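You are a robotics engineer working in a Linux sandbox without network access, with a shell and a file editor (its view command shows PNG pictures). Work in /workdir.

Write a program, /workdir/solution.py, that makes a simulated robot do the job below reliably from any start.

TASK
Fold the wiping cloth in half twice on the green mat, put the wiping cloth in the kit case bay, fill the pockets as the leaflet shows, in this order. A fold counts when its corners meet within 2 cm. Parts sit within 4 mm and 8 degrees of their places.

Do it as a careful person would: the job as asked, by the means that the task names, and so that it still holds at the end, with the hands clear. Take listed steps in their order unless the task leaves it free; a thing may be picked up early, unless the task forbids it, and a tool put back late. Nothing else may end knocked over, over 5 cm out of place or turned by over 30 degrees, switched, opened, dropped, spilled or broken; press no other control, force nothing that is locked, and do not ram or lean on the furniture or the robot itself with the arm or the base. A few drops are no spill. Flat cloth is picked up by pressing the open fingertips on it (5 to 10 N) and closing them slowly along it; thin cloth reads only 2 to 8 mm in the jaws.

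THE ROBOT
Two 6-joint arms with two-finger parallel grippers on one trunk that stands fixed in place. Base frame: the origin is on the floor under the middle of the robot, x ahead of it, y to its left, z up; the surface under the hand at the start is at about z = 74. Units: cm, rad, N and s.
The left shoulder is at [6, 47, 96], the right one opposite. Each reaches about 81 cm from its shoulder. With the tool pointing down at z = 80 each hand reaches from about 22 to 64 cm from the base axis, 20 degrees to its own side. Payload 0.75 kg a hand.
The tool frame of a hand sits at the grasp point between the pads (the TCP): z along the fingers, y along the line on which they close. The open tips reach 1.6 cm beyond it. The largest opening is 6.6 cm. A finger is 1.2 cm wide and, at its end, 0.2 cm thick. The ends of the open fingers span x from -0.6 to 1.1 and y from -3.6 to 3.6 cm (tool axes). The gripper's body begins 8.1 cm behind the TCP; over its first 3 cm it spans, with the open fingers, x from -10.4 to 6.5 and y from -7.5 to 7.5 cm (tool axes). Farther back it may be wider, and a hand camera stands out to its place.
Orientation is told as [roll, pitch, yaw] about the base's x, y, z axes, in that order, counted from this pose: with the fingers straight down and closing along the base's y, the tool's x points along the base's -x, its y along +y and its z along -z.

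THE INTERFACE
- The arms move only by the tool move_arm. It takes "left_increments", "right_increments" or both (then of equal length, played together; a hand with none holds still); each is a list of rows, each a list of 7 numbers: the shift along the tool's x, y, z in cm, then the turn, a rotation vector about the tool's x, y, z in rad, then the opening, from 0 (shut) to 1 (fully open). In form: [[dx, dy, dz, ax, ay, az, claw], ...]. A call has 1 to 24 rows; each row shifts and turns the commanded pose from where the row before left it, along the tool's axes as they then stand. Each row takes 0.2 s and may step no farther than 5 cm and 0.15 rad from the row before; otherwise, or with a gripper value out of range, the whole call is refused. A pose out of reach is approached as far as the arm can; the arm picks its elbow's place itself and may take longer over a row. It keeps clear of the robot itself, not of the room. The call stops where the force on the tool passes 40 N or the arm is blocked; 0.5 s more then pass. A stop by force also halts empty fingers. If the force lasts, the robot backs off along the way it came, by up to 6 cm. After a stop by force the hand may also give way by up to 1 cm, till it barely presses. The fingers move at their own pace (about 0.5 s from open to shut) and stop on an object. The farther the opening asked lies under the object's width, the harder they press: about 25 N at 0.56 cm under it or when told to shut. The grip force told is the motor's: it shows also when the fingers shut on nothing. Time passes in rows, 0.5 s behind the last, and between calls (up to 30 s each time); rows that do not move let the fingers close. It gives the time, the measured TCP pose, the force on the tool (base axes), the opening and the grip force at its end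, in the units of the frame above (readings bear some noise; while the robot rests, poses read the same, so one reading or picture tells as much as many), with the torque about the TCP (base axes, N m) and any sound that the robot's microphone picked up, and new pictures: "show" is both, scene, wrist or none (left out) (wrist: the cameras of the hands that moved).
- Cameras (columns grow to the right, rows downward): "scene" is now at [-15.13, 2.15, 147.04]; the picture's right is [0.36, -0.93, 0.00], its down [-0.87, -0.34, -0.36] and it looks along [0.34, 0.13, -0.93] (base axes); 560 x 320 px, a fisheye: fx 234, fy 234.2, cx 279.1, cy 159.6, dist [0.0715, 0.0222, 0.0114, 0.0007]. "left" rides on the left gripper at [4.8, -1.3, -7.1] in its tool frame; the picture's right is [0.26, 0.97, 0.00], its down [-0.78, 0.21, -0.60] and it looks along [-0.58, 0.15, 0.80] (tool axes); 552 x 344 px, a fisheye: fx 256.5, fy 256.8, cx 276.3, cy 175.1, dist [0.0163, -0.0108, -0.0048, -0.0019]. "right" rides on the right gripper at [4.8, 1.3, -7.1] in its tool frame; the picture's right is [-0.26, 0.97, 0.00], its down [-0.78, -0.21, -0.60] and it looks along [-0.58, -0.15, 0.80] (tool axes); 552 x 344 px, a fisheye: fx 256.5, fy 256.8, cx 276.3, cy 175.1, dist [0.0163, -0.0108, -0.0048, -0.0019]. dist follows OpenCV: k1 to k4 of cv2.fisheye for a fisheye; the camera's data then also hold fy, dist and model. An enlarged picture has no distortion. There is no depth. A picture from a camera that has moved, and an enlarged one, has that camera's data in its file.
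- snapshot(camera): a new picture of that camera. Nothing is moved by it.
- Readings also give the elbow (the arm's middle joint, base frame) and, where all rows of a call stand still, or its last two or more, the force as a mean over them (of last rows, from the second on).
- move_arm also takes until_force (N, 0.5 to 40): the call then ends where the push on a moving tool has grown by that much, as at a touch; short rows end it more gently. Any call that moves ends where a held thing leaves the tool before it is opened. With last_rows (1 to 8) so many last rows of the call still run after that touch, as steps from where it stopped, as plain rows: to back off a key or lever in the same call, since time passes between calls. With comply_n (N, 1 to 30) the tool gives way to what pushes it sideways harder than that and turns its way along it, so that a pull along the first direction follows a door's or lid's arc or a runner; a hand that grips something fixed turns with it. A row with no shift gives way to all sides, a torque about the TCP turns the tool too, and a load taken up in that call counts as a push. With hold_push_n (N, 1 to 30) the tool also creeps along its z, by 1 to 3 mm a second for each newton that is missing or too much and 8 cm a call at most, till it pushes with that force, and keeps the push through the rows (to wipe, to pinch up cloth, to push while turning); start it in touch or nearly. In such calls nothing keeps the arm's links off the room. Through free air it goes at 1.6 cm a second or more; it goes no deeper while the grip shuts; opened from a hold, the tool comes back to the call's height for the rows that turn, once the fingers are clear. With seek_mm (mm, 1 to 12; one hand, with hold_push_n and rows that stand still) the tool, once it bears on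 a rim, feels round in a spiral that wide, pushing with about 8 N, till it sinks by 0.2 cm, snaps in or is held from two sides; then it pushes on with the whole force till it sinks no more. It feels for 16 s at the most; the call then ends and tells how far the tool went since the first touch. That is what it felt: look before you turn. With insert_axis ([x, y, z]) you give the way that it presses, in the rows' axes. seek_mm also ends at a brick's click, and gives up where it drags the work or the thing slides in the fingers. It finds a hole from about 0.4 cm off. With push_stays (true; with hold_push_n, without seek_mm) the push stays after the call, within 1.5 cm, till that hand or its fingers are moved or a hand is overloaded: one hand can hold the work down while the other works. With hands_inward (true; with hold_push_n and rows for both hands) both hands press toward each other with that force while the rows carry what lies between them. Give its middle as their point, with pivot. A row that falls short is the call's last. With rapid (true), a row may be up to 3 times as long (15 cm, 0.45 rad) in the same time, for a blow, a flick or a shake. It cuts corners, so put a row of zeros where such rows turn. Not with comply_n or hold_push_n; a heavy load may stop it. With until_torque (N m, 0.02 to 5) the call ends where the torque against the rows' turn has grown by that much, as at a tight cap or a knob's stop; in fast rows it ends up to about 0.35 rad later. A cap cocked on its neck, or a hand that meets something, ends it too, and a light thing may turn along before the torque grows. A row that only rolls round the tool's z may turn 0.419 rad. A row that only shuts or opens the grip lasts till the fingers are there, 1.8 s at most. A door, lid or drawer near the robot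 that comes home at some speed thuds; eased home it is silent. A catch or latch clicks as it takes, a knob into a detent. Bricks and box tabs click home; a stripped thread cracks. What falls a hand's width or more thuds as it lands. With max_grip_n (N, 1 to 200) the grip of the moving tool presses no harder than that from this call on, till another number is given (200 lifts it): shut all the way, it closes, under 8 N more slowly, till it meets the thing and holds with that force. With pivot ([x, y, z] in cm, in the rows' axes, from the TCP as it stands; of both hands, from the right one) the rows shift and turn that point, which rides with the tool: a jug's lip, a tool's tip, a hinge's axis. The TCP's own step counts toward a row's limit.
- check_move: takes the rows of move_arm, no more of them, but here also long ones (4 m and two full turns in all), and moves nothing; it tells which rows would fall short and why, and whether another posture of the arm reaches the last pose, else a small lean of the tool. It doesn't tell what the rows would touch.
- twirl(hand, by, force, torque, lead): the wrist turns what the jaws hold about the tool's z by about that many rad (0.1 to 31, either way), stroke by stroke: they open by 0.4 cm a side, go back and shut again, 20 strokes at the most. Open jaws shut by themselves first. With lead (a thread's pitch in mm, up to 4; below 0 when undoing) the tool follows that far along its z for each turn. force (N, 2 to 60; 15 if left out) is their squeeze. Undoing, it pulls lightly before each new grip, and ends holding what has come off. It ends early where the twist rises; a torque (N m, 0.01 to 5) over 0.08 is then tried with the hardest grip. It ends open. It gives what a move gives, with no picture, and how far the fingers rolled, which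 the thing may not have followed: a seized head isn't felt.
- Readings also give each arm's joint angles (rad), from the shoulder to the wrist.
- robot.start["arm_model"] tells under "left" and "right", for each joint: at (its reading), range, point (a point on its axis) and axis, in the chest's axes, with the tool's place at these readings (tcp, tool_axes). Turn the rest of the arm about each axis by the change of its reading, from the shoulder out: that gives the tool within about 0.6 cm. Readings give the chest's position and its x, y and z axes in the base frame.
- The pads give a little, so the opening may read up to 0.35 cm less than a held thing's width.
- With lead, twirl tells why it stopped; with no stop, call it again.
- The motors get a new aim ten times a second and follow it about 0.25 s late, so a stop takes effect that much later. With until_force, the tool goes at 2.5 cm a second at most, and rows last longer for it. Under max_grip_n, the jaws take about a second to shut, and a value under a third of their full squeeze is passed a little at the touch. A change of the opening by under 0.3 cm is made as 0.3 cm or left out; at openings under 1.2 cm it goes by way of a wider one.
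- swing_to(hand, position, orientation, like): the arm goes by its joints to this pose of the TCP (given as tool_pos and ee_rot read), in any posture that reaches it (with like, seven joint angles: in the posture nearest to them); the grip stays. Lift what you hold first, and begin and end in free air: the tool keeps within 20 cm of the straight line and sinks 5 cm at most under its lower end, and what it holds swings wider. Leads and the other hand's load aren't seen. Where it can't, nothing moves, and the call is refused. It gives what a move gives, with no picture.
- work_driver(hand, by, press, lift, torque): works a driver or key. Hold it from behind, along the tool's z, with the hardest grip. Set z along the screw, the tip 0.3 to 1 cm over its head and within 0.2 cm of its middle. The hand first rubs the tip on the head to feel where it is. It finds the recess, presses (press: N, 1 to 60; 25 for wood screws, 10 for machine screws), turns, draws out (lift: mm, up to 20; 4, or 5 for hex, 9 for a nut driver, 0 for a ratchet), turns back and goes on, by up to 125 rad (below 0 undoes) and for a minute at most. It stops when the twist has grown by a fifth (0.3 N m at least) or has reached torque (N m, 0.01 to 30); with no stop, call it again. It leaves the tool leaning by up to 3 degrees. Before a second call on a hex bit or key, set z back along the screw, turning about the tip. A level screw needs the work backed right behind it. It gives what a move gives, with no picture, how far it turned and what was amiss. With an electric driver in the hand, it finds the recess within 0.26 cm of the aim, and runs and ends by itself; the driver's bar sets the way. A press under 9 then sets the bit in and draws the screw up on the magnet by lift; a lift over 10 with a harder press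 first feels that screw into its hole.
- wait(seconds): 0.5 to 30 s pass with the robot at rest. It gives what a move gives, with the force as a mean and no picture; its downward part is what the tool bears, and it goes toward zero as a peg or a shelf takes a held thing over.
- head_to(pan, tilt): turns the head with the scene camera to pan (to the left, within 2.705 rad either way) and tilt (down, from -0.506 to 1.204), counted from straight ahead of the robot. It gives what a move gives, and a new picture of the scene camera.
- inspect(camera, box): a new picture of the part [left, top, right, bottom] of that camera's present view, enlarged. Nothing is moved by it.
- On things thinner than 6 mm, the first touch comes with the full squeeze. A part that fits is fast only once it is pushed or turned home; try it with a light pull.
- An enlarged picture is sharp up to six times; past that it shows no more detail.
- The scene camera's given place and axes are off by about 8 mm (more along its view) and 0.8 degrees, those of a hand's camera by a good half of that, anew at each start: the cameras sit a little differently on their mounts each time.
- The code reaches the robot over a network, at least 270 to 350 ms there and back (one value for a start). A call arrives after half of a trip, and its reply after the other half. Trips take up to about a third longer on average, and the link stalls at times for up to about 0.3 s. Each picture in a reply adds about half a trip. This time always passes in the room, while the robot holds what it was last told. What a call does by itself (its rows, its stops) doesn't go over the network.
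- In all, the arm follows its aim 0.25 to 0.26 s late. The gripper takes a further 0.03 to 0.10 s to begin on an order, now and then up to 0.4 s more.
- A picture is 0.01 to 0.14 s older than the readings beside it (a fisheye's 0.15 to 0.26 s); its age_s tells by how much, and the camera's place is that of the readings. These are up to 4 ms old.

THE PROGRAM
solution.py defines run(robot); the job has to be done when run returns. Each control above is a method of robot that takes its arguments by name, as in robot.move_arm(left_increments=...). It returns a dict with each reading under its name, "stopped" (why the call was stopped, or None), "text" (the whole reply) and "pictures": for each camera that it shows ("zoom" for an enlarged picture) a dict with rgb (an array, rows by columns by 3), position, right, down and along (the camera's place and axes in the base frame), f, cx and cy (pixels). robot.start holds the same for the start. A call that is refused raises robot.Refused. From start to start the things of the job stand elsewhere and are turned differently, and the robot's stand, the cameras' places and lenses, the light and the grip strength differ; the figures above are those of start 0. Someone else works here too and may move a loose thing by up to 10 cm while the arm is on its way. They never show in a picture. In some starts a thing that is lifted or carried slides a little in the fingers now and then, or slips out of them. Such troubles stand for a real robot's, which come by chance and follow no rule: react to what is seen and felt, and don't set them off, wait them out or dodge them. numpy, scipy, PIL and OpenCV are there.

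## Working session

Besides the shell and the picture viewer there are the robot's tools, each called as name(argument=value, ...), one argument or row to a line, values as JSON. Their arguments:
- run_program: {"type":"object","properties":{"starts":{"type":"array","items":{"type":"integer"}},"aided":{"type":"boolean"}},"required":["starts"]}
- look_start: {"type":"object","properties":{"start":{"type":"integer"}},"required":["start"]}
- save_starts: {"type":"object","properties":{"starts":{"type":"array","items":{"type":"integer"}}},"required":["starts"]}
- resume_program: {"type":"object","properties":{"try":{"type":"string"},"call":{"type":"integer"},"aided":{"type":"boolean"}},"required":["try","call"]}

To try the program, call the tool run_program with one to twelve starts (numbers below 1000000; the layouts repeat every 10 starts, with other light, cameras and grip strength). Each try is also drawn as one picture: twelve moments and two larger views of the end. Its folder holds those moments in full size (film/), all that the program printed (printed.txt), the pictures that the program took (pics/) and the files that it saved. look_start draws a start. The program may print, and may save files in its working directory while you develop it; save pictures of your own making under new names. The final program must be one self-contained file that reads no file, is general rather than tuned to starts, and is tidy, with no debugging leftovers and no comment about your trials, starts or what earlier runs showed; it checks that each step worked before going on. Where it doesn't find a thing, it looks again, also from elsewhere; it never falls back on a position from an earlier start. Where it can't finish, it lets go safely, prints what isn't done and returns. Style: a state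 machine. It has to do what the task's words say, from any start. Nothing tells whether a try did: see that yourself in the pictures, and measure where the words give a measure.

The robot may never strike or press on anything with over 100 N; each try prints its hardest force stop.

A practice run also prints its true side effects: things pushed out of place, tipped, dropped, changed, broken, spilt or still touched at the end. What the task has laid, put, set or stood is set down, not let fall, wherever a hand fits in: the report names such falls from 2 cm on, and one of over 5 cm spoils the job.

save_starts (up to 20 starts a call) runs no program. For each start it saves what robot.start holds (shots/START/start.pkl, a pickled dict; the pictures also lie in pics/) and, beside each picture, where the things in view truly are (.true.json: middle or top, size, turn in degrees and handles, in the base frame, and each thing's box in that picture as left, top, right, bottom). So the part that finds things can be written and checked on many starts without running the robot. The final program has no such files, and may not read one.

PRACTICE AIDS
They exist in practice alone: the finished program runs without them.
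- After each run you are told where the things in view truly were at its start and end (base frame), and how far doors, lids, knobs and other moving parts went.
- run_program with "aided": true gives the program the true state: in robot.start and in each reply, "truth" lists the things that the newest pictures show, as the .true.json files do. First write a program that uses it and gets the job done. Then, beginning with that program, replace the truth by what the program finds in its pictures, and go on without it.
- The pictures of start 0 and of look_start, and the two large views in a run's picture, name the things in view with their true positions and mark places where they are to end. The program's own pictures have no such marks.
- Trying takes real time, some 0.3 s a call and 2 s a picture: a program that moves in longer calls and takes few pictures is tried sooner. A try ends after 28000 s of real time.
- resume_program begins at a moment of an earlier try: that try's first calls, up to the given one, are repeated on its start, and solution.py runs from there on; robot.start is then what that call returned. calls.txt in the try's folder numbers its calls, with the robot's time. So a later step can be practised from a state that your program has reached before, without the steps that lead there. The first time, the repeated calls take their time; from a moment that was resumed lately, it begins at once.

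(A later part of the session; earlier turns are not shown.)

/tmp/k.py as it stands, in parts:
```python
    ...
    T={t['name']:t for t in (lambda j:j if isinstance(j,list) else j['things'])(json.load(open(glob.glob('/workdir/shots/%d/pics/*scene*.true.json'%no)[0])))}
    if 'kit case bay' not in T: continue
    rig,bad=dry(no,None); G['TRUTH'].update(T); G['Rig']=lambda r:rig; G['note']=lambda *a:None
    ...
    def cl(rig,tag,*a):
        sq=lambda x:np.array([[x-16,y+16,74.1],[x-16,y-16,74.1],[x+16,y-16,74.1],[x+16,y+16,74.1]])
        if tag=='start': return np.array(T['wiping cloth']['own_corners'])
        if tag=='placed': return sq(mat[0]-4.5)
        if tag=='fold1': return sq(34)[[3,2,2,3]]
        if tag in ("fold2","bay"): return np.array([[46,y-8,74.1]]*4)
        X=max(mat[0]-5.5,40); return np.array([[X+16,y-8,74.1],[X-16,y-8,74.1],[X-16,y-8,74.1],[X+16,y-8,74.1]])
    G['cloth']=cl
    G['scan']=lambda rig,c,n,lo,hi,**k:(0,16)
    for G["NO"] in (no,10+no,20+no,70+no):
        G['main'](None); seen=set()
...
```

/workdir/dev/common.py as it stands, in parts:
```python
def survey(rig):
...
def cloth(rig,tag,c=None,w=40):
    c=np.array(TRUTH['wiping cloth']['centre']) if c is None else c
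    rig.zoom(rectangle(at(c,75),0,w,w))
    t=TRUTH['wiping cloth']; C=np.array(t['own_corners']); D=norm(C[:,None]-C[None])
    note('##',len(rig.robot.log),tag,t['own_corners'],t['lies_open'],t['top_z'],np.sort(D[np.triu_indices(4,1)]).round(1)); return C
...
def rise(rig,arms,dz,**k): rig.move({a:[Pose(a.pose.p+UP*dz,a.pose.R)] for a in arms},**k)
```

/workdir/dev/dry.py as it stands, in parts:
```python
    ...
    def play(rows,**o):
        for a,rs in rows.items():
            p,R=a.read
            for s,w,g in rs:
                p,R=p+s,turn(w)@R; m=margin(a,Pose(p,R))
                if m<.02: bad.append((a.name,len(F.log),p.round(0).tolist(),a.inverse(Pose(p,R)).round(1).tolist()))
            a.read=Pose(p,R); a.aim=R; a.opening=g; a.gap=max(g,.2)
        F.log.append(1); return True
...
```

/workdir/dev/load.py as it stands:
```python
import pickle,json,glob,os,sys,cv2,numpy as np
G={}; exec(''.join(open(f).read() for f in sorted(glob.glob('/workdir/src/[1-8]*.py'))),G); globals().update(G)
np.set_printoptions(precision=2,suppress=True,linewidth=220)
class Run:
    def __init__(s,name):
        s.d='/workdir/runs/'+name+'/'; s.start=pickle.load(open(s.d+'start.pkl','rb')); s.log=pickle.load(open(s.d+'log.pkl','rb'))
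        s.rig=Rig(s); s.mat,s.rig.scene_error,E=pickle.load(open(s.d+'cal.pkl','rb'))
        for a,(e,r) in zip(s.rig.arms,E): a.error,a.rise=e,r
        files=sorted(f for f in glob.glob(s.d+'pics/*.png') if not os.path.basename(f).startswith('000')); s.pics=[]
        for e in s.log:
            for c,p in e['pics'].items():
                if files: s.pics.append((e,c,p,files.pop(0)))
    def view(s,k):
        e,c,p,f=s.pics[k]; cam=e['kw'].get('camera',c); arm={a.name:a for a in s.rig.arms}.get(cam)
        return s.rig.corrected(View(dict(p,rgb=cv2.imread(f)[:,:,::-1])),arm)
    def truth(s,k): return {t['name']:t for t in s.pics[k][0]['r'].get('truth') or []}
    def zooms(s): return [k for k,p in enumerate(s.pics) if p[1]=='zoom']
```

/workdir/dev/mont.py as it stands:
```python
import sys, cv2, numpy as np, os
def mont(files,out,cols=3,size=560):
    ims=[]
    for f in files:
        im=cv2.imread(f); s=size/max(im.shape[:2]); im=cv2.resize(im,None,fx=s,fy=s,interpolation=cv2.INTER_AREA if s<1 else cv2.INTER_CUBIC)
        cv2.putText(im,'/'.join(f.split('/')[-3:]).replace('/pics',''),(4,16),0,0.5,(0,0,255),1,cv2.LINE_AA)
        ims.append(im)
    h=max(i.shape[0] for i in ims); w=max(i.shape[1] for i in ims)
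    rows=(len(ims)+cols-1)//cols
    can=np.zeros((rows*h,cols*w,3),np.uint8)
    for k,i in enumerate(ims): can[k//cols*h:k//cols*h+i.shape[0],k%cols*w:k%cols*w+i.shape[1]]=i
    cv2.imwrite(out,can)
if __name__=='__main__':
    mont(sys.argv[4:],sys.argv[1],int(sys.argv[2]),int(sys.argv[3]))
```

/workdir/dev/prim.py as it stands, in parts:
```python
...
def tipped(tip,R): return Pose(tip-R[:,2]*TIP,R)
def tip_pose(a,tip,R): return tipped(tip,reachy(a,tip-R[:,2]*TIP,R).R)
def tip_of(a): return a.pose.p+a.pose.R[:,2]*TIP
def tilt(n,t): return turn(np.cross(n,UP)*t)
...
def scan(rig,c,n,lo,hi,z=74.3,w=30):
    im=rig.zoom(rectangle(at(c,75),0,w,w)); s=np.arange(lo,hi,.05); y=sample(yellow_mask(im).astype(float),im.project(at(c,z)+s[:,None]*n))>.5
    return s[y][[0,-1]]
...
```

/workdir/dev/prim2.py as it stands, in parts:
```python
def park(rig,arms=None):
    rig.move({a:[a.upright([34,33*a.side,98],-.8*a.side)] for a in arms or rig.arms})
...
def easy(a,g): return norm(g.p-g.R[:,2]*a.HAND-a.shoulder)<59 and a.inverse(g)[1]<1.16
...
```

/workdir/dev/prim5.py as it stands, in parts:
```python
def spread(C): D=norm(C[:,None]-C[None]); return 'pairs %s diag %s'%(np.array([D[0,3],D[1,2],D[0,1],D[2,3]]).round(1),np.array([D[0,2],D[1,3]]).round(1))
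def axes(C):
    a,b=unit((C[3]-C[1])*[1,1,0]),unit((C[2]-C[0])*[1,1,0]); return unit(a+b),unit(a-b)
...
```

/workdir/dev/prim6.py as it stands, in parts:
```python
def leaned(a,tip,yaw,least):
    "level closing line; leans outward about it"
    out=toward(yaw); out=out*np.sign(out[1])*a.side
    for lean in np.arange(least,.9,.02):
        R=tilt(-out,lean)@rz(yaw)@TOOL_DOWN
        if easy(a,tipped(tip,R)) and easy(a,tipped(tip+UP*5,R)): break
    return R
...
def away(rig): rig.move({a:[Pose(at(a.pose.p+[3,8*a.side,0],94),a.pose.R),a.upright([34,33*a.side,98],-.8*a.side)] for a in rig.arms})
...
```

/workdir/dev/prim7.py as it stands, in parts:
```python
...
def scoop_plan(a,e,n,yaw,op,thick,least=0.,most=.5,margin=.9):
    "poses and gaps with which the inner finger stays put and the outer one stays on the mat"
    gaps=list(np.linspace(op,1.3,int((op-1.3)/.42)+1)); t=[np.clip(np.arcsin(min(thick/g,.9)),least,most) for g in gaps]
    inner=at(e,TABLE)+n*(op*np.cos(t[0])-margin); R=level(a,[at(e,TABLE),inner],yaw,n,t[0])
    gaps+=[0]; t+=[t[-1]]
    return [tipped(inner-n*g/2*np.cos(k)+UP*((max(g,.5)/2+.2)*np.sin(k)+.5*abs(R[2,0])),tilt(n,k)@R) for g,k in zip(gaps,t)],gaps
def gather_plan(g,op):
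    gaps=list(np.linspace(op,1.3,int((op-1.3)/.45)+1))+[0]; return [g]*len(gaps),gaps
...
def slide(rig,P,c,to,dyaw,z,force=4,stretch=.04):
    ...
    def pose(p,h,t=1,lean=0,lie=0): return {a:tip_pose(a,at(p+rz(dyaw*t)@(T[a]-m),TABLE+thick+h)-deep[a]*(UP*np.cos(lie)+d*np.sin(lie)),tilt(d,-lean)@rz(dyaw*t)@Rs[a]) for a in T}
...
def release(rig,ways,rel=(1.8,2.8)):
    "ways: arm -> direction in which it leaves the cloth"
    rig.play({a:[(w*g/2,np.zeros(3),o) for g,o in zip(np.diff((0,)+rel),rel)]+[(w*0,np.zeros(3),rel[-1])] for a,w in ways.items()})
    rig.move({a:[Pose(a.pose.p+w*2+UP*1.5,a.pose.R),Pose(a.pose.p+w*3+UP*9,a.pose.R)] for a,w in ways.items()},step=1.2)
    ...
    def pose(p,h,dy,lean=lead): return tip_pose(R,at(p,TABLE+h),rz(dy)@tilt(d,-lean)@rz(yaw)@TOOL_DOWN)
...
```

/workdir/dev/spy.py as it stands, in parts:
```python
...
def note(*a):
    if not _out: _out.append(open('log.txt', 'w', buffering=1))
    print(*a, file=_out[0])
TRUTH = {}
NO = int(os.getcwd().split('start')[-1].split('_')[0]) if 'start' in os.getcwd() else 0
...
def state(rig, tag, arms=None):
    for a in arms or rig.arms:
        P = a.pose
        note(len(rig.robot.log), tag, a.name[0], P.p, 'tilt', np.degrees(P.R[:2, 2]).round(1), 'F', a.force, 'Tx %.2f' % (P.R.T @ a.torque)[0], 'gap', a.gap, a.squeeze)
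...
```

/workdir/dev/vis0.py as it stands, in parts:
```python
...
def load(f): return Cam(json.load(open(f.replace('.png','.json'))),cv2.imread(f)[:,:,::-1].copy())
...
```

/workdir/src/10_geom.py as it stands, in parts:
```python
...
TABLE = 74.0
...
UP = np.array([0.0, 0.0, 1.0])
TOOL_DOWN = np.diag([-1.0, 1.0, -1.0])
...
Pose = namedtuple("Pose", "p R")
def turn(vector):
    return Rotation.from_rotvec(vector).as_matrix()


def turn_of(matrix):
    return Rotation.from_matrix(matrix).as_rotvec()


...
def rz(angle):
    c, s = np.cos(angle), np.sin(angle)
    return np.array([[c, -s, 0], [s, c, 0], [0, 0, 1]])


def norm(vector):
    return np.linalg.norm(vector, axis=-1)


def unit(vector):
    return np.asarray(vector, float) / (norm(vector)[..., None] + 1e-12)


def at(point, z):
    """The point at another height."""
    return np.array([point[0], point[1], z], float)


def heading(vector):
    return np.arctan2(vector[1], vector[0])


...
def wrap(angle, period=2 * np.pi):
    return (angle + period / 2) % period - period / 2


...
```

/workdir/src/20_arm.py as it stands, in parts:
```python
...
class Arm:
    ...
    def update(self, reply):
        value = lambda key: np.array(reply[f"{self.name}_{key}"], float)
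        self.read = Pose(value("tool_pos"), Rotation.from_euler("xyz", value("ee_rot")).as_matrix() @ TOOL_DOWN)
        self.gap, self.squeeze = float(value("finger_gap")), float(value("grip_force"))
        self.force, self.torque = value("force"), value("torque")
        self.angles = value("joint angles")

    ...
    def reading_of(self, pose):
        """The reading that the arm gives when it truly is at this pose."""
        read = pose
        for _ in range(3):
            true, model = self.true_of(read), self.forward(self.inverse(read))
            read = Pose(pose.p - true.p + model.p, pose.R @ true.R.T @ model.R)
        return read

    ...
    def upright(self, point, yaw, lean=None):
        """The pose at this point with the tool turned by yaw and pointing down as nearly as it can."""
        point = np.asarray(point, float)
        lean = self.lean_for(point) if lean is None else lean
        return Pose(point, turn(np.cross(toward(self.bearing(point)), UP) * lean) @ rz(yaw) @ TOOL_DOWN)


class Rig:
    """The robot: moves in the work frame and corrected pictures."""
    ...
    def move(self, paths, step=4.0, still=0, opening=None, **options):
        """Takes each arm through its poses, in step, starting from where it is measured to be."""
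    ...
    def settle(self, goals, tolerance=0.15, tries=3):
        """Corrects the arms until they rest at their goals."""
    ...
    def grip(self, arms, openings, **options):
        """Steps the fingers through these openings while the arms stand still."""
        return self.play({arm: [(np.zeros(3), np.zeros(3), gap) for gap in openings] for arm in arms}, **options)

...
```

```bash
cd /workdir; for s in 834 870 972; do echo == $s; sed -n '/turned/,/MISS2/p' runs/022_start$s/log.txt | cut -c1-170; done; python3 dev/mont.py view/m.png 5 400 $(for s in 834 870 972; do ls runs/022_start$s/pics/*zoom.png | tail -9 | head -4;  ls runs/022_start$s/pics/*zoom.png | tail -1; done)
```

```text
== 834
## 56 turned [[55.3, -6.3, 74.1], [23.7, -4.3, 74.1], [22.4, -4.3, 74.1], [54.4, -6.5, 74.3]] 0.52 75.8 [ 0.9  1.3 30.8 31.7 32.1 33. ]
MISS1 [-0.9 -0.2] [-1.3  0. ]
edges -1.1000000000000103 14.849999999999934
63 press r [39.19 -4.37 75.82] tilt [ 0.9 12.8] F [-3.2 -4.1 13.6] Tx 0.41 gap 5.21 0.2
63 press l [39.97  7.6  75.89] tilt [ -0.7 -13.2] F [-5.2  5.6 12.8] Tx -0.06 gap 5.21 0.1
   off [array([ 0.2 ,  0.43, -0.1 ]), array([ 0.13, -0.42, -0.02])]
   !! 64 move_arm stopped in row 8 (left hand): the held thing left the tool; the commanded pose is now the measured one []
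65 shut r [40.08 -3.12 75.76] tilt [ 2.7 14.8] F [-3.3 -5.9 13.3] Tx 0.16 gap 0.23 32.9
65 shut l [40.7   6.27 75.88] tilt [  1.3 -15.1] F [-3.3  6.4 13.1] Tx -0.09 gap 0.26 32.5
   off [array([ 1.09,  1.68, -0.15]), array([ 0.87, -1.75, -0.03])]
66 LIFT r [38.3  -3.96 78.05] tilt [-1.4 10.3] F [ 0.1  0.3 -3.5] Tx -0.08 gap 0.23 33.0
66 LIFT l [38.71  7.19 78.1 ] tilt [ -3.2 -10. ] F [ 0.3  1.4 -3.8] Tx 0.13 gap 0.26 33.1
## 67 lift2 [[54.9, -3.6, 74.1], [25.0, -5.8, 74.1], [24.2, -5.7, 74.1], [52.2, -4.9, 74.2]] 0.45 78.7 [ 0.8  3.  27.2 28.  30.  30.8]
## 70 hang2 [[53.3, 1.5, 75.0], [46.0, 0.1, 75.8], [49.1, -2.8, 79.7], [50.7, -1.1, 79.7]] 0.12 95.6 [2.3 5.8 6.  6.2 7.5 7.6]
HANG2 pairs [6.  5.8 7.5 2.3] diag [7.6 6.2]
72 laid r [32.45 -2.05 75.85] tilt [ 5.3 11.7] F [ 2.8  4.2 -1. ] Tx 0.06 gap 0.23 33.3
72 laid l [32.61  7.84 76.39] tilt [  5.6 -12. ] F [ 3.7 -3.8  2. ] Tx -0.05 gap 0.26 33.2
## 76 fold2 [[48.5, 1.2, 74.2], [43.6, 3.2, 76.2], [42.8, -3.2, 74.1], [44.5, -2.2, 74.1]] 0.26 78.1 [2.  5.3 5.7 5.9 6.8 7.2]
MISS2 [[3.7, 1.4], [-1.2, 3.4], [-2.0, -3.0], [-0.3, -2.0]] pairs [5.3 6.8 5.7 2. ] diag [7.2 5.9]
== 870
## 56 turned [[58.7, -1.2, 74.1], [26.3, -0.9, 74.1], [26.1, -1.6, 74.3], [58.0, -1.7, 74.2]] 0.53 75.6 [ 0.8  0.9 31.7 31.9 32.4 32.6]
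MISS1 [-0.7 -0.5] [-0.2 -0.7]
edges -1.20000000000001 14.949999999999932
63 press r [42.64 -0.49 76.02] tilt [ 0.6 13. ] F [-3.3 -4.  12.4] Tx 0.37 gap 5.2 0.2
63 press l [42.59 11.98 75.95] tilt [  0.6 -12.9] F [-3.9  4.1 14.3] Tx -0.18 gap 5.2 0.4
   off [array([0.36, 0.41, 0.11]), array([ 0.23, -0.17,  0.04])]
64 shut r [42.74  0.03 75.97] tilt [ 0.8 13.5] F [ 2.8  4.3 13.8] Tx 0.04 gap 0.35 27.1
64 shut l [42.82 11.56 76.  ] tilt [  1.2 -13.7] F [ 1.8 -1.6 12.6] Tx -0.06 gap 0.64 11.3
   off [array([0.46, 0.92, 0.06]), array([ 0.46, -0.59,  0.09])]
65 LIFT r [40.64 -0.41 78.12] tilt [-2.3 10.5] F [-0.1  7.2 -3. ] Tx -0.04 gap 0.35 26.9
65 LIFT l [40.83 11.69 78.68] tilt [ -2.9 -10.5] F [-0.5 -7.9 -3.8] Tx 0.10 gap 0.3 26.7
## 66 lift2 [[54.4, -1.6, 74.1], [26.8, -0.1, 74.1], [26.9, -0.9, 74.2], [51.8, -2.4, 74.1]] 0.42 78.9 [ 0.8  2.7 24.9 25.1 27.5 27.6]
## 69 hang2 [[51.5, -0.3, 78.9], [47.7, 1.2, 79.4], [47.4, 0.9, 79.3], [51.2, 2.0, 83.0]] 0.12 95.4 [0.4 4.1 4.3 4.7 5.1 5.4]
HANG2 pairs [4.7 0.4 4.1 5.4] diag [4.3 5.1]
71 laid r [32.41  1.01 76.18] tilt [ 5.1 12. ] F [3.6 8.6 0.3] Tx 0.07 gap 0.35 27.1
71 laid l [32.99 12.82 76.78] tilt [  5.3 -12.7] F [ 3.7 -6.5  0.6] Tx -0.07 gap 0.3 27.2
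## 75 fold2 [[44.9, -1.5, 74.1], [38.1, 1.2, 74.1], [36.4, 0.8, 74.1], [42.2, 1.3, 74.4]] 0.26 77.3 [1.7 3.9 4.1 5.8 7.3 8.8]
MISS2 [[4.5, -2.0], [-2.3, 0.8], [-4.0, 0.4], [1.8, 0.8]] pairs [3.9 1.7 7.3 5.8] diag [8.8 4.1]
== 972
## 56 turned [[58.8, -6.6, 74.1], [26.8, -6.2, 74.1], [26.4, -6.1, 74.2], [58.6, -6.9, 74.2]] 0.5 75.7 [ 0.4  0.4 31.8 32.  32.2 32.4]
MISS1 [-0.2 -0.3] [-0.4  0.1]
edges -1.3500000000000094 14.399999999999935
63 press r [42.75 -5.7  75.96] tilt [ 0.3 13.1] F [-5.3 -4.9 13.5] Tx 0.36 gap 5.18 0.0
63 press l [43.12  6.02 75.81] tilt [  0.1 -13. ] F [-5.8  6.  13.2] Tx -0.37 gap 5.18 0.8
   off [array([0.09, 0.45, 0.05]), array([ 0.23, -0.48, -0.1 ])]
64 shut r [42.87 -5.29 75.91] tilt [ 0.7 13.5] F [-4.  -3.2 14.1] Tx 0.02 gap 0.38 33.3
64 shut l [43.25  5.55 75.78] tilt [  0.4 -13.5] F [-0.3  1.9 15.7] Tx -0.01 gap 0.35 4.2
   off [array([ 0.22,  0.86, -0.  ]), array([ 0.36, -0.95, -0.13])]
65 LIFT r [41.61 -6.17 78.03] tilt [-2.  10.2] F [ 1.4  4.1 -2.9] Tx -0.10 gap 0.35 33.2
65 LIFT l [41.7   6.43 78.02] tilt [ -2.9 -10.1] F [ 0.6 -3.3 -4.3] Tx 0.04 gap 0.17 32.6
## 66 lift2 [[55.7, -6.9, 74.1], [27.7, -7.3, 74.1], [27.4, -7.3, 74.2], [55.0, -6.7, 74.3]] 0.45 78.0 [ 0.3  0.8 27.3 27.6 28.  28.3]
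## 69 hang2 [[52.5, -5.1, 79.3], [52.2, -4.4, 79.6], [50.0, -3.5, 79.3], [52.5, -3.9, 80.1]] 0.11 95.3 [0.8 0.8 1.4 2.4 2.7 3. ]
HANG2 pairs [1.4 2.4 0.8 2.7] diag [3.  0.8]
71 laid r [32.88 -3.65 76.22] tilt [ 5.1 11.9] F [2.7 4.1 0.9] Tx 0.08 gap 0.35 32.8
71 laid l [32.66  7.55 76.31] tilt [  5.1 -11.3] F [ 4.1 -4.4 -1.7] Tx -0.10 gap 0.17 32.7
## 75 fold2 [[46.6, -5.5, 74.3], [45.8, -4.9, 74.2], [44.9, -4.7, 74.1], [45.2, -5.1, 74.6]] 0.26 76.9 [0.7 0.7 0.9 1.  1.5 1.9]
MISS2 [[1.0, -0.4], [0.2, 0.2], [-0.7, 0.4], [-0.4, -0.0]] pairs [1.5 0.9 1.  0.7] diag [1.9 0.7]
```

View /workdir/view/m.png

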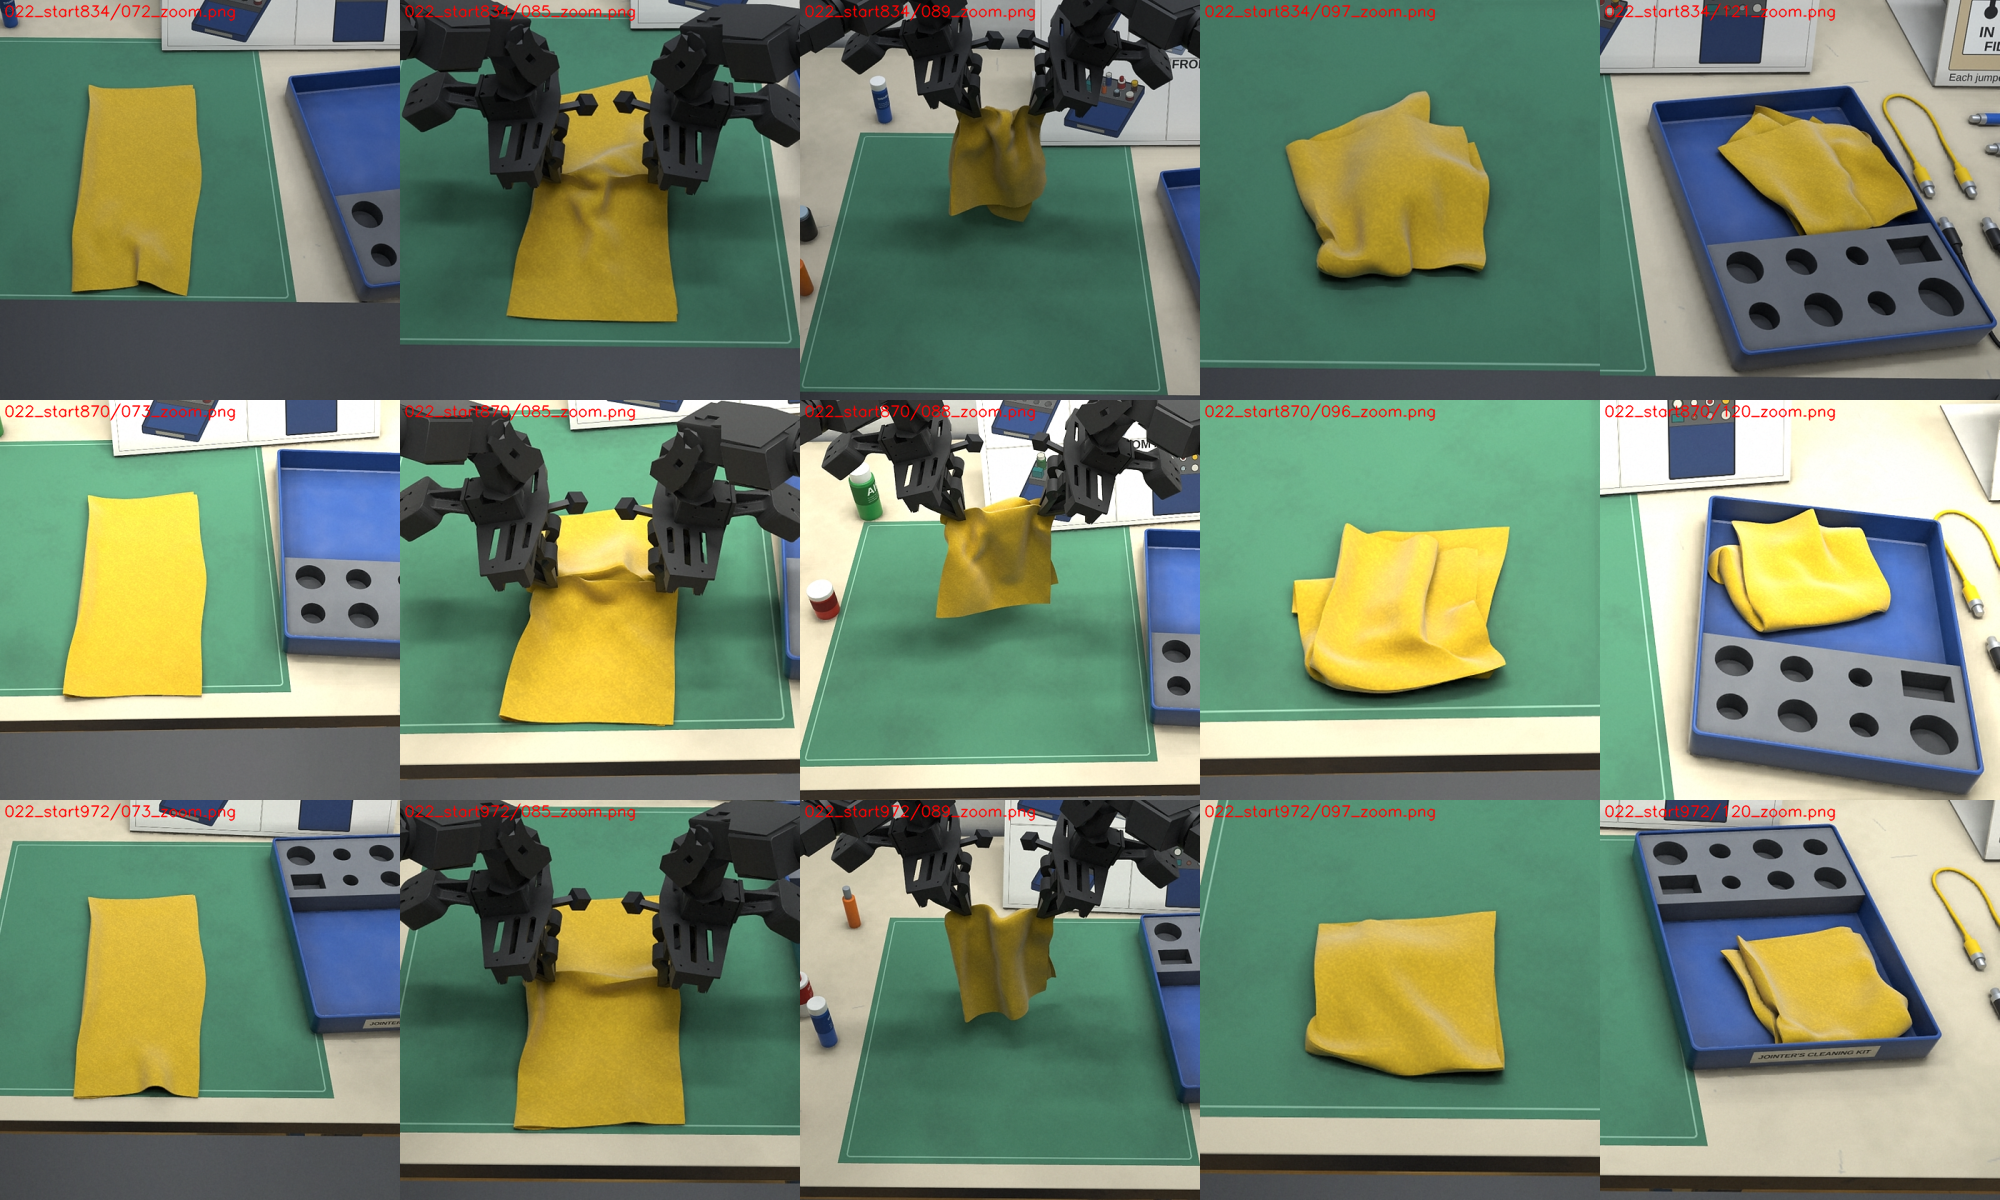

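```bash
cd /workdir; cat > /tmp/o.py <<'E'
exec(open('/workdir/dev/load.py').read())
for name in ('022_start870','022_start972'):
    r=Run(name); R=r.rig.right; cmd=R.read.p.copy(); Rm=R.read.R.copy()
    for e in r.log:
        if e['name']=='move_arm':
            for row in e['kw'].get('right_increments',[]): cmd=cmd+Rm@np.array(row[:3]); Rm=Rm@turn(row[3:6])
            R.update(e['r'])
            if 'hold_push_n' in e['kw']: cmd=R.read.p.copy()
            if 37<=e['n']<=46 or 64<=e['n']<=72: print(name,e['n'],len(e['kw'].get('right_increments',[])),'cmd',cmd,'read',R.read.p,'tip',R.pose.p+R.pose.R[:,2]*1.6,'lag',R.read.p-cmd, e['r']['t'])
E
python3 /tmp/o.py
```

```text
022_start870 37 10 cmd [44.25 -7.4  75.66] read [44.25 -7.4  75.66] tip [44.26 -7.44 74.36] lag [0. 0. 0.] 80.3
022_start870 38 6 cmd [44.05 -7.33 82.44] read [43.21 -7.86 79.45] tip [43.12 -7.94 78.17] lag [-0.84 -0.53 -2.99] 82.4
022_start870 40 8 cmd [44.94 -6.78 96.77] read [44.58 -7.14 94.11] tip [44.48 -7.23 92.83] lag [-0.36 -0.36 -2.66] 85.4
022_start870 41 12 cmd [53.37 -6.9  96.34] read [53.09 -7.37 95.32] tip [53.31 -7.04 94.15] lag [-0.28 -0.47 -1.02] 88.7
022_start870 43 24 cmd [38.15 -6.22 79.67] read [37.76 -6.88 77.68] tip [38.45 -7.18 76.34] lag [-0.39 -0.66 -1.99] 94.9
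022_start870 44 5 cmd [35.35 -6.21 77.49] read [35.34 -6.52 76.42] tip [36.13 -6.83 75.1 ] lag [-0.01 -0.31 -1.07] 96.7
022_start870 45 3 cmd [34.15 -6.21 77.49] read [34.36 -6.87 76.06] tip [35.16 -7.18 74.74] lag [ 0.21 -0.66 -1.43] 98.2
022_start870 46 10 cmd [31.25 -6.25 86.51] read [31.04 -7.11 84.31] tip [31.71 -7.4  82.97] lag [-0.21 -0.86 -2.2 ] 101.1
022_start870 64 12 cmd [42.65  0.08 75.61] read [42.65  0.08 75.61] tip [42.76  0.4  74.41] lag [0. 0. 0.] 148.4
022_start870 65 5 cmd [42.24  0.11 81.24] read [40.59 -0.38 77.75] tip [40.58 -0.12 76.55] lag [-1.65 -0.49 -3.49] 150.2
022_start870 67 8 cmd [43.98  0.64 95.93] read [42.93  0.06 92.35] tip [42.89  0.29 91.16] lag [-1.05 -0.58 -3.58] 153.1
022_start870 68 8 cmd [50.37  1.58 95.82] read [49.93  0.95 94.36] tip [50.16  1.58 93.38] lag [-0.44 -0.63 -1.46] 155.6
022_start870 70 24 cmd [32.79  1.97 78.29] read [32.27  1.08 75.91] tip [32.55  1.34 74.62] lag [-0.52 -0.89 -2.38] 161.7
022_start870 71 1 cmd [32.79  1.97 78.29] read [32.27  1.08 75.91] tip [32.55  1.34 74.62] lag [-0.52 -0.89 -2.38] 162.7
022_start870 72 3 cmd [31.39  1.97 78.29] read [31.16  0.88 75.65] tip [31.45  1.12 74.35] lag [-0.23 -1.09 -2.64] 164.2
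022_start972 37 10 cmd [ 44.09 -12.28  75.97] read [ 44.09 -12.28  75.97] tip [ 44.17 -11.87  74.27] lag [0. 0. 0.] 65.6
022_start972 38 6 cmd [ 43.86 -12.43  82.87] read [ 42.83 -12.7   80.45] tip [ 42.91 -12.41  78.72] lag [-1.03 -0.27 -2.42] 67.7
022_start972 40 7 cmd [ 44.8  -12.14  96.66] read [ 44.37 -12.42  93.79] tip [ 44.58 -12.11  92.05] lag [-0.43 -0.28 -2.87] 70.6
022_start972 41 12 cmd [ 53.32 -12.29  97.07] read [ 52.79 -12.7   96.32] tip [ 53.14 -12.05  94.63] lag [-0.53 -0.41 -0.75] 73.8
022_start972 43 24 cmd [ 38.74 -12.45  79.37] read [ 38.4  -12.97  77.58] tip [ 38.78 -12.07  76.27] lag [-0.34 -0.52 -1.79] 80.1
022_start972 44 5 cmd [ 36.08 -12.51  77.21] read [ 36.12 -12.81  76.43] tip [ 36.43 -11.84  75.13] lag [ 0.04 -0.3  -0.78] 81.9
022_start972 45 3 cmd [ 34.88 -12.51  77.21] read [ 35.16 -13.05  76.02] tip [ 35.45 -12.09  74.71] lag [ 0.28 -0.54 -1.19] 83.4
022_start972 46 10 cmd [ 31.65 -12.34  86.16] read [ 31.25 -13.27  84.01] tip [ 31.76 -12.52  82.72] lag [-0.4  -0.93 -2.15] 86.5
022_start972 64 12 cmd [43.02 -5.66 76.08] read [43.02 -5.66 76.08] tip [42.89 -4.91 74.35] lag [0. 0. 0.] 132.0
022_start972 65 5 cmd [42.74 -5.61 81.8 ] read [41.68 -6.49 78.24] tip [41.55 -5.88 76.46] lag [-1.06 -0.88 -3.56] 133.8
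022_start972 67 8 cmd [43.68 -4.72 96.6 ] read [42.87 -5.55 92.55] tip [42.92 -4.88 90.76] lag [-0.81 -0.83 -4.05] 137.0
022_start972 68 8 cmd [50.19 -3.16 97.06] read [49.49 -3.89 95.41] tip [49.65 -2.88 93.69] lag [-0.7  -0.73 -1.65] 139.5
022_start972 70 24 cmd [33.38 -3.12 78.75] read [33.16 -4.1  76.22] tip [33.05 -3.32 74.65] lag [-0.22 -0.98 -2.53] 145.8
022_start972 71 1 cmd [33.38 -3.12 78.75] read [33.13 -4.1  76.23] tip [33.02 -3.31 74.66] lag [-0.25 -0.98 -2.52] 146.9
022_start972 72 3 cmd [31.98 -3.12 78.75] read [31.77 -4.12 75.96] tip [31.65 -3.34 74.4 ] lag [-0.21 -1.   -2.79] 148.4
```

```bash
cd /workdir; cat > dev/prim8.py <<'E'
Z3=np.zeros(3)
def close_along(rig,plans,force):
    n=max(len(p[1]) for p in plans.values()); rows={}
    def go(h,**k): rig.move({a:[Pose(p[0][0].p+UP*h,p[0][0].R)] for a,p in plans.items()},**k)
    for a,p in plans.items(): a.opening=p[1][0]
    go(5,step=2); go(2.2,still=2); go(1.2,step=.5,still=1); go(.4,step=.4,still=1)
    rig.play({a:[(Z3,Z3,p[1][0])]*10 for a,p in plans.items()},hold_push_n=force); state(rig,'press',plans); note('   off',[(a.pose.p-p[0][0].p).round(2) for a,p in plans.items()])
    for a,(G,gaps) in plans.items():
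        Q=[a.reading_of(g) for g in G]
        rows[a]=[(h.p-g.p,turn_of(h.R@g.R.T),o) for g,h,o in zip(Q,Q[1:],gaps[1:])]+[(Z3,Z3,0)]*2
    for _ in range(4):
        if rig.play(rows,hold_push_n=force): break
        rows={a:[r for r in rows[a] if r[2]<max(a.gap-.3,.01)] for a in rows}
    state(rig,'shut',plans); note('   off',[(a.pose.p-p[0][-1].p).round(2) for a,p in plans.items()])
def lay(rig,T,Rs,deep,d,dyaw,end,tag,lead=.1,over=4,thick=.35,taut=1.):
    m=np.mean(list(T.values()),0); H=16.15-deep; end=end-d*deep
    def pose(p,h,t=1,lean=0): return {a:tip_pose(a,at(p+rz(dyaw*t)@(T[a]-m)*taut,TABLE+h),tilt(d,-lean)@rz(dyaw*t)@Rs[a]) for a in T}
    def path(*ps): return {a:[p[a] for p in ps] for a in T}
    rig.move(path(pose(m,7.5,0)),step=1.5,still=1); state(rig,'LIFT',T); cloth(rig,'lift'+tag,m,36)
    if min(a.gap for a in T)<.1: return None
    s=end-d*(H+over)
    rig.move(path(pose(m,H+4,0)),step=2,still=1)
    rig.move(path(*[pose(m+(s-m)*t,H+3,t) for t in np.linspace(0,1,5)]),step=2,still=1)
    rig.move(path(pose(s,H+1.5)),step=1,still=2); rig.move(path(pose(s,H+.7)),step=1,still=2); state(rig,'hang',T)
    C=cloth(rig,'hang'+tag,at(s,82)+[6,0,0],50); note('HANG'+tag,spread(C))
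    rig.move(path(pose(s+d*1,H),pose(s+d*5,H-2,1,lead*.2),pose(s+d*9.5,H-5.5,1,lead*.6),pose(end-d*2,2.7,1,lead),pose(end,.9+thick,1,lead)),step=1.2,still=1); state(rig,'laid',T)
    return True
def first_fold(rig,mat,Y,X=39):
    L,R=rig.arms
    rig.move({a:[a.upright([34,33*a.side,98],-1.2*a.side)] for a in rig.arms})
    C=cloth(rig,'start'); c=C.mean(0); x,y=axes(C)
    if c[0]>45: slide(rig,{a:c+y*a.side*12 for a in rig.arms},c,[mat[0]-4.5,Y],-heading(x),74.15,4,.02); park(rig); C=cloth(rig,'placed',c,44); c=C.mean(0); x,y=axes(C)
    d=np.array([1.,0,0]); T={a:at(c+y*a.side*14.1,74.15) for a in rig.arms}
    G={a:tipped(T[a],leaned(a,T[a],heading(x)-1.571*a.side,0)) for a in T}
    rig.move({a:[Pose(at(g.p,84),g.R)] for a,g in G.items()},opening=4.3); close_along(rig,{a:gather_plan(G[a],4.3) for a in G},6)
    if not lay(rig,T,{a:G[a].R for a in G},1.75,d,-heading(x),np.array([X+9,Y,0]),'1',.3,thick=.15,taut=.995): return
    release(rig,{a:d for a in G},(1.5,2.4)); away(rig)
    c=np.array([X,Y,74]); C=cloth(rig,'fold1',c,44); note('MISS1',(C[3]-C[0])[:2],(C[2]-C[1])[:2])
    y=unit((C[0]+C[3]-C[1]-C[2])*[1,1,0]); c=C.mean(0)+np.cross(y,UP)*8
    slide(rig,{a:c+y*a.side*11 for a in rig.arms},c,[max(mat[0]-5.5,40),Y],np.pi-heading(y)+.08,74.3,4); park(rig)
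    C=cloth(rig,'turned',c,44); note('MISS1',(C[3]-C[0])[:2],(C[2]-C[1])[:2]); return C
def low_drag(rig,d,deep,lead=.3):
    R=rig.right; bay=TRUTH['kit case bay']; B=np.array(bay['top']); k=(B-TRUTH['kit case']['centre'])*[1,1,0]; ax=unit(np.cross(UP,k))
    to=min([ax,-ax,unit(k),-unit(k)],key=lambda x:abs(wrap(heading(x)+1.571))); half=12.2 if abs(to@ax)>.5 else 9.7
    m=tip_of(R); yaw=heading(d)+1.571; dy=wrap(heading(to)-heading(d)); rim=B-to*half; end=B+to*(half-3.2-deep*.5)
    def pose(p,h,dy,lean=lead): return tip_pose(R,at(p,TABLE+h),rz(dy)@tilt(d,-lean)@rz(yaw)@TOOL_DOWN)
    A=rim-to*5; first=np.clip(wrap(heading(A-m)-heading(d)),-1,1) if norm((A-m)[:2])>4 else dy
    rig.move({R:[pose(m+d*.5,5,0,.4)]},step=1,still=1); state(rig,'LIFT',[R]); cloth(rig,'lift3',m-d*5,30)
    rig.move({R:[pose((m+A)/2,3.5,first,.4),pose(A,5,(first+dy)/2,.4)]},step=1.2,still=1)
    rig.move({R:[pose(rim-to*2.5,5.8,dy,.4)]},step=1.2,still=1); rig.settle({R:pose(rim-to*2.5,5.8,dy,.4)},.4); state(rig,'rim',[R])
    rig.move({R:[pose(rim+to*6,5.5,dy,.4)]},step=1.2,still=1); cloth(rig,'half3',rim,36); state(rig,'over',[R])
    rig.move({R:[pose(end-to*3,4.2,dy),pose(end,3.3,dy)]},step=1.2,still=1); cloth(rig,'in3',B,36); state(rig,'in',[R])
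    rig.move({R:[pose(end+to*.3,1.6,dy)]},step=1,still=1)
    rig.play({R:[(to*0,np.zeros(3),o) for o in (1.8,2.8,2.8)]})
    rig.move({R:[Pose(R.pose.p+to*.7+UP*4,R.pose.R),Pose(R.pose.p+to*2+UP*12,R.pose.R)]},step=1.2)
    rig.move({R:[R.upright([25,-55,102],0)]}); C=cloth(rig,'bay',B,36); note('MISS3',((C-C.mean(0))@rz(dy))[:,:2].round(1).tolist(),spread(C),TRUTH['wiping cloth']['lies_open'],TRUTH['wiping cloth']['top_z'])
E
cat > dev/e20.py <<'E'
def main(robot):
    rig=Rig(robot); mat=survey(rig); L,R=rig.arms; v=NO//10%10; Y=[7,2,2,3,3,2,3,4.5,2,2][NO%10]
    inset=[1.5,2.5,3.3][v%3]; op=[4.6,6][v//3%2]; note('VAR',inset,op)
    C=first_fold(rig,mat,Y)
    if C is None: return
    x=-unit((C[0]+C[3]-C[1]-C[2])*[1,1,0]); y=np.cross(UP,x); c=C.mean(0); lo,hi=scan(rig,c,y,-4,22,z=74.3,w=44); note('edges',lo,hi)
    T={R:at(c+y*(lo+inset),74.35),L:at(c+y*(hi-1.8),74.35)}; d=np.array([-1.,0,0])
    P={a:gather_plan(tipped(T[a],leaned(a,T[a],heading(x)+1.571*a.side,.22)),op) for a in T}
    rig.move({a:[a.upright([38,a.side*25,97],0),Pose(at(p[0][0].p+y*a.side*8,90),p[0][0].R)] for a,p in P.items()},opening=op)
    close_along(rig,P,11)
    if not lay(rig,T,{a:P[a][0][-1].R for a in P},op/2-.6,d,-heading(x),np.array([max(mat[0]-18,30),Y,0]),'2'): return
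    release(rig,{R:d,L:d}); rig.move({a:[Pose(at(a.pose.p+[3,10*a.side,0],94),a.pose.R),a.upright([36,30*a.side,98],0),a.upright([34,33*a.side,98],-.8*a.side)] for a in rig.arms})
    C=cloth(rig,'fold2',np.array([38,Y,74]),30); note('MISS2',(C-C.mean(0))[:,:2].round(1).tolist(),spread(C))
    c=C.mean(0)-[7.5,0,0]; y=np.array([0,1.,0]); lo,hi=scan(rig,c,y,-5,22,z=74.3); e=c+y*lo
    P={R:scoop_plan(R,e,y,0,6.6,1.3,0,.55,.9)}; g=P[R][0][0]
    rig.move({R:[Pose(at(g.p,88),g.R)]},opening=6.6)
    close_along(rig,P,10); low_drag(rig,-y,2)
E
dev/build.sh dev/common.py dev/prim.py dev/prim2.py dev/prim3.py dev/prim5.py dev/prim6.py dev/prim7.py dev/prim8.py dev/e20.py
python3 - <<'E'
s=open('/tmp/k.py').read()
s=s.replace("if tag=='fold1': return sq(34)[[3,2,2,3]]","if tag=='fold1': return sq(48)[[0,1,1,0]]").replace("[[X+16,y-8,74.1],[X-16,y-8,74.1],[X-16,y-8,74.1],[X+16,y-8,74.1]]","[[X-16,y-8,74.1],[X+16,y-8,74.1],[X+16,y-8,74.1],[X-16,y-8,74.1]]").replace("    if 'kit case bay' not in T: continue","    if 'kit case bay' not in T: print('skip',no); continue").replace("(no,10+no,20+no,70+no)","(no,)")
open('/tmp/k.py','w').write(s)
E
python3 /tmp/k.py 2>&1 | tail -30
```

```text
built
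Traceback (most recent call last):
  File "/tmp/k.py", line 18, in <module>
    G['main'](None); seen=set()
    ~~~~~~~~~^^^^^^
  File "<string>", line 903, in main
  File "<string>", line 883, in first_fold
  File "<string>", line 806, in slide
IndexError: list index out of range
```

```bash
cd /workdir; sed -i 's/slide(rig,{a:c+y\*a.side\*11 for a in rig.arms},c,\[max(mat\[0\]-5.5,40),Y\],np.pi/slide(rig,{L:c+y*11,R:c-y*(7 if Y>5 else 9.5)},c,[max(mat[0]-5.5,40),Y],np.pi/' dev/prim8.py; dev/build.sh dev/common.py dev/prim.py dev/prim2.py dev/prim3.py dev/prim5.py dev/prim6.py dev/prim7.py dev/prim8.py dev/e20.py; python3 /tmp/k.py 2>&1 | tail -30
```

```text
built
4 4 ('right', 22, [49.0, -11.0, 77.0], [0.6, 1.3, 0.4, 0.2, 1.7, -0.9])
4 4 ('left', 23, [53.0, 23.0, 92.0], [-0.4, 1.0, 0.4, -0.1, 2.0, 1.1])
4 4 ('right', 23, [51.0, -13.0, 88.0], [0.6, 1.2, 0.2, 0.2, 2.0, -0.9])
5 5 ('left', 22, [51.0, 16.0, 86.0], [-0.5, 1.1, 0.4, -0.2, 1.8, 1.0])
5 5 ('right', 22, [49.0, -12.0, 77.0], [0.6, 1.2, 0.5, 0.2, 1.7, -1.0])
5 5 ('left', 23, [52.0, 18.0, 88.0], [-0.5, 1.1, 0.4, -0.2, 1.9, 1.0])
5 5 ('right', 23, [51.0, -14.0, 88.0], [0.6, 1.2, 0.2, 0.2, 2.0, -1.0])
5 5 ('right', 26, [39.0, -8.0, 77.0], [0.9, 0.6, 1.8, -0.0, 0.2, -0.3])
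5 5 ('right', 27, [39.0, -8.0, 76.0], [0.9, 0.6, 1.8, -0.0, 0.2, -0.3])
5 5 ('right', 28, [41.0, -8.0, 76.0], [0.8, 0.6, 1.8, -0.0, 0.2, -0.4])
6 6 ('right', 14, [48.0, -11.0, 77.0], [0.6, 1.2, 0.5, 0.2, 1.6, -0.9])
6 6 ('right', 15, [49.0, -11.0, 77.0], [0.6, 1.3, 0.4, 0.2, 1.7, -0.9])
6 6 ('left', 16, [53.0, 23.0, 92.0], [-0.4, 1.0, 0.4, -0.1, 2.0, 1.1])
6 6 ('right', 16, [51.0, -13.0, 88.0], [0.6, 1.2, 0.2, 0.2, 2.0, -0.9])
7 7 ('right', 15, [49.0, -10.0, 77.0], [0.6, 1.2, 0.4, 0.2, 1.6, -0.9])
7 7 ('right', 16, [51.0, -12.0, 88.0], [0.6, 1.2, 0.2, 0.2, 1.9, -0.9])
8 8 ('left', 22, [51.0, 16.0, 86.0], [-0.5, 1.1, 0.4, -0.2, 1.8, 1.0])
8 8 ('right', 22, [49.0, -12.0, 77.0], [0.6, 1.2, 0.5, 0.2, 1.7, -1.0])
8 8 ('left', 23, [52.0, 18.0, 88.0], [-0.5, 1.1, 0.4, -0.2, 1.9, 1.0])
8 8 ('right', 23, [51.0, -14.0, 88.0], [0.6, 1.2, 0.2, 0.2, 2.0, -1.0])
8 8 ('right', 26, [39.0, -8.0, 77.0], [0.9, 0.6, 1.8, 0.0, 0.2, -0.3])
8 8 ('right', 27, [39.0, -8.0, 76.0], [0.9, 0.6, 1.8, -0.0, 0.2, -0.3])
8 8 ('right', 28, [41.0, -8.0, 76.0], [0.8, 0.6, 1.8, -0.0, 0.2, -0.4])
9 9 ('left', 15, [51.0, 16.0, 86.0], [-0.5, 1.1, 0.4, -0.2, 1.8, 1.0])
9 9 ('right', 15, [49.0, -12.0, 77.0], [0.6, 1.2, 0.5, 0.2, 1.7, -1.0])
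9 9 ('left', 16, [52.0, 18.0, 88.0], [-0.5, 1.1, 0.4, -0.2, 1.9, 1.0])
9 9 ('right', 16, [51.0, -14.0, 88.0], [0.6, 1.2, 0.2, 0.2, 2.0, -1.0])
9 9 ('right', 19, [39.0, -8.0, 77.0], [0.9, 0.6, 1.8, -0.0, 0.2, -0.3])
9 9 ('right', 20, [39.0, -8.0, 76.0], [0.9, 0.6, 1.8, -0.0, 0.2, -0.3])
9 9 ('right', 21, [41.0, -8.0, 76.0], [0.8, 0.6, 1.8, -0.0, 0.2, -0.4])
```

```bash
cd /workdir; cat >> dev/prim8.py <<'E'
def release(rig,ways,rel=(1.8,2.8)):
    rig.play({a:[(w*g/2,Z3,o) for g,o in zip(np.diff((0,)+rel),rel)]+[(w*0,Z3,rel[-1])] for a,w in ways.items()})
    rig.move({a:[tip_pose(a,tip_of(a)+w*1.5+UP*2,a.pose.R),tip_pose(a,tip_of(a)+w*2+UP*10,a.pose.R)] for a,w in ways.items()},step=1.2)
def slide(rig,P,c,to,dyaw,z,force=4,stretch=.04):
    c,to=at(c,z),at(to,z); k=int(max(abs(dyaw)*12,norm(to-c))/1.2)+2; ts=np.linspace(0,1,k+1)
    way={a:[c+(to-c)*t+rz(dyaw*t)@(at(P[a],z)-c)*(1+stretch*min(1,4*t)) for t in ts] for a in P}; G={}
    for a in P:
        need=np.array([[l for l in np.arange(0,1.1,.03) if easy(a,tipped(p,a.upright(p,0,l).R))][0] for p in way[a]])
        lean=need[0]+(need[-1]-need[0])*ts; lean+=(need-lean).max()+.03*(need.max()>0)
        G[a]=[tipped(p,a.upright(p,-1.2*a.side,l).R) for p,l in zip(way[a],lean)]
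    up=lambda h:{a:[Pose(G[a][0].p+UP*h,G[a][0].R)] for a in P}
    rig.move(up(8),opening=0); rig.move(up(2),step=2,still=1); rig.move(up(.6),step=.5,still=1)
    rig.grip(P,[0]*6,hold_push_n=force)
    Q={a:[a.reading_of(g) for g in G[a]] for a in P}
    rig.play({a:[(h.p-g.p,turn_of(h.R@g.R.T),0) for g,h in zip(Q[a],Q[a][1:])]+[(Z3,Z3,0)] for a in P},hold_push_n=force)
    state(rig,'slid',P); rise(rig,P,9,step=2)
def away(rig): rig.move({a:[tip_pose(a,at(a.pose.p+[0,8*a.side,0],92),a.pose.R),a.upright([34,33*a.side,98],-.8*a.side)] for a in rig.arms})
E
sed -i 's/def first_fold(rig,mat,Y,X=39)/def first_fold(rig,mat,Y,X=38)/; s/np.array(\[X+9,Y,0\]),.1.,.3/np.array([X+8.5,Y,0]),"1",.25/' dev/prim8.py;  dev/build.sh dev/common.py dev/prim.py dev/prim2.py dev/prim3.py dev/prim5.py dev/prim6.py dev/prim7.py dev/prim8.py dev/e20.py; sed -i 's/sq(48)\[\[0/sq(46.5)[[0/' /tmp/k.py; python3 /tmp/k.py 2>&1 | tail -30
```

```text
built
```

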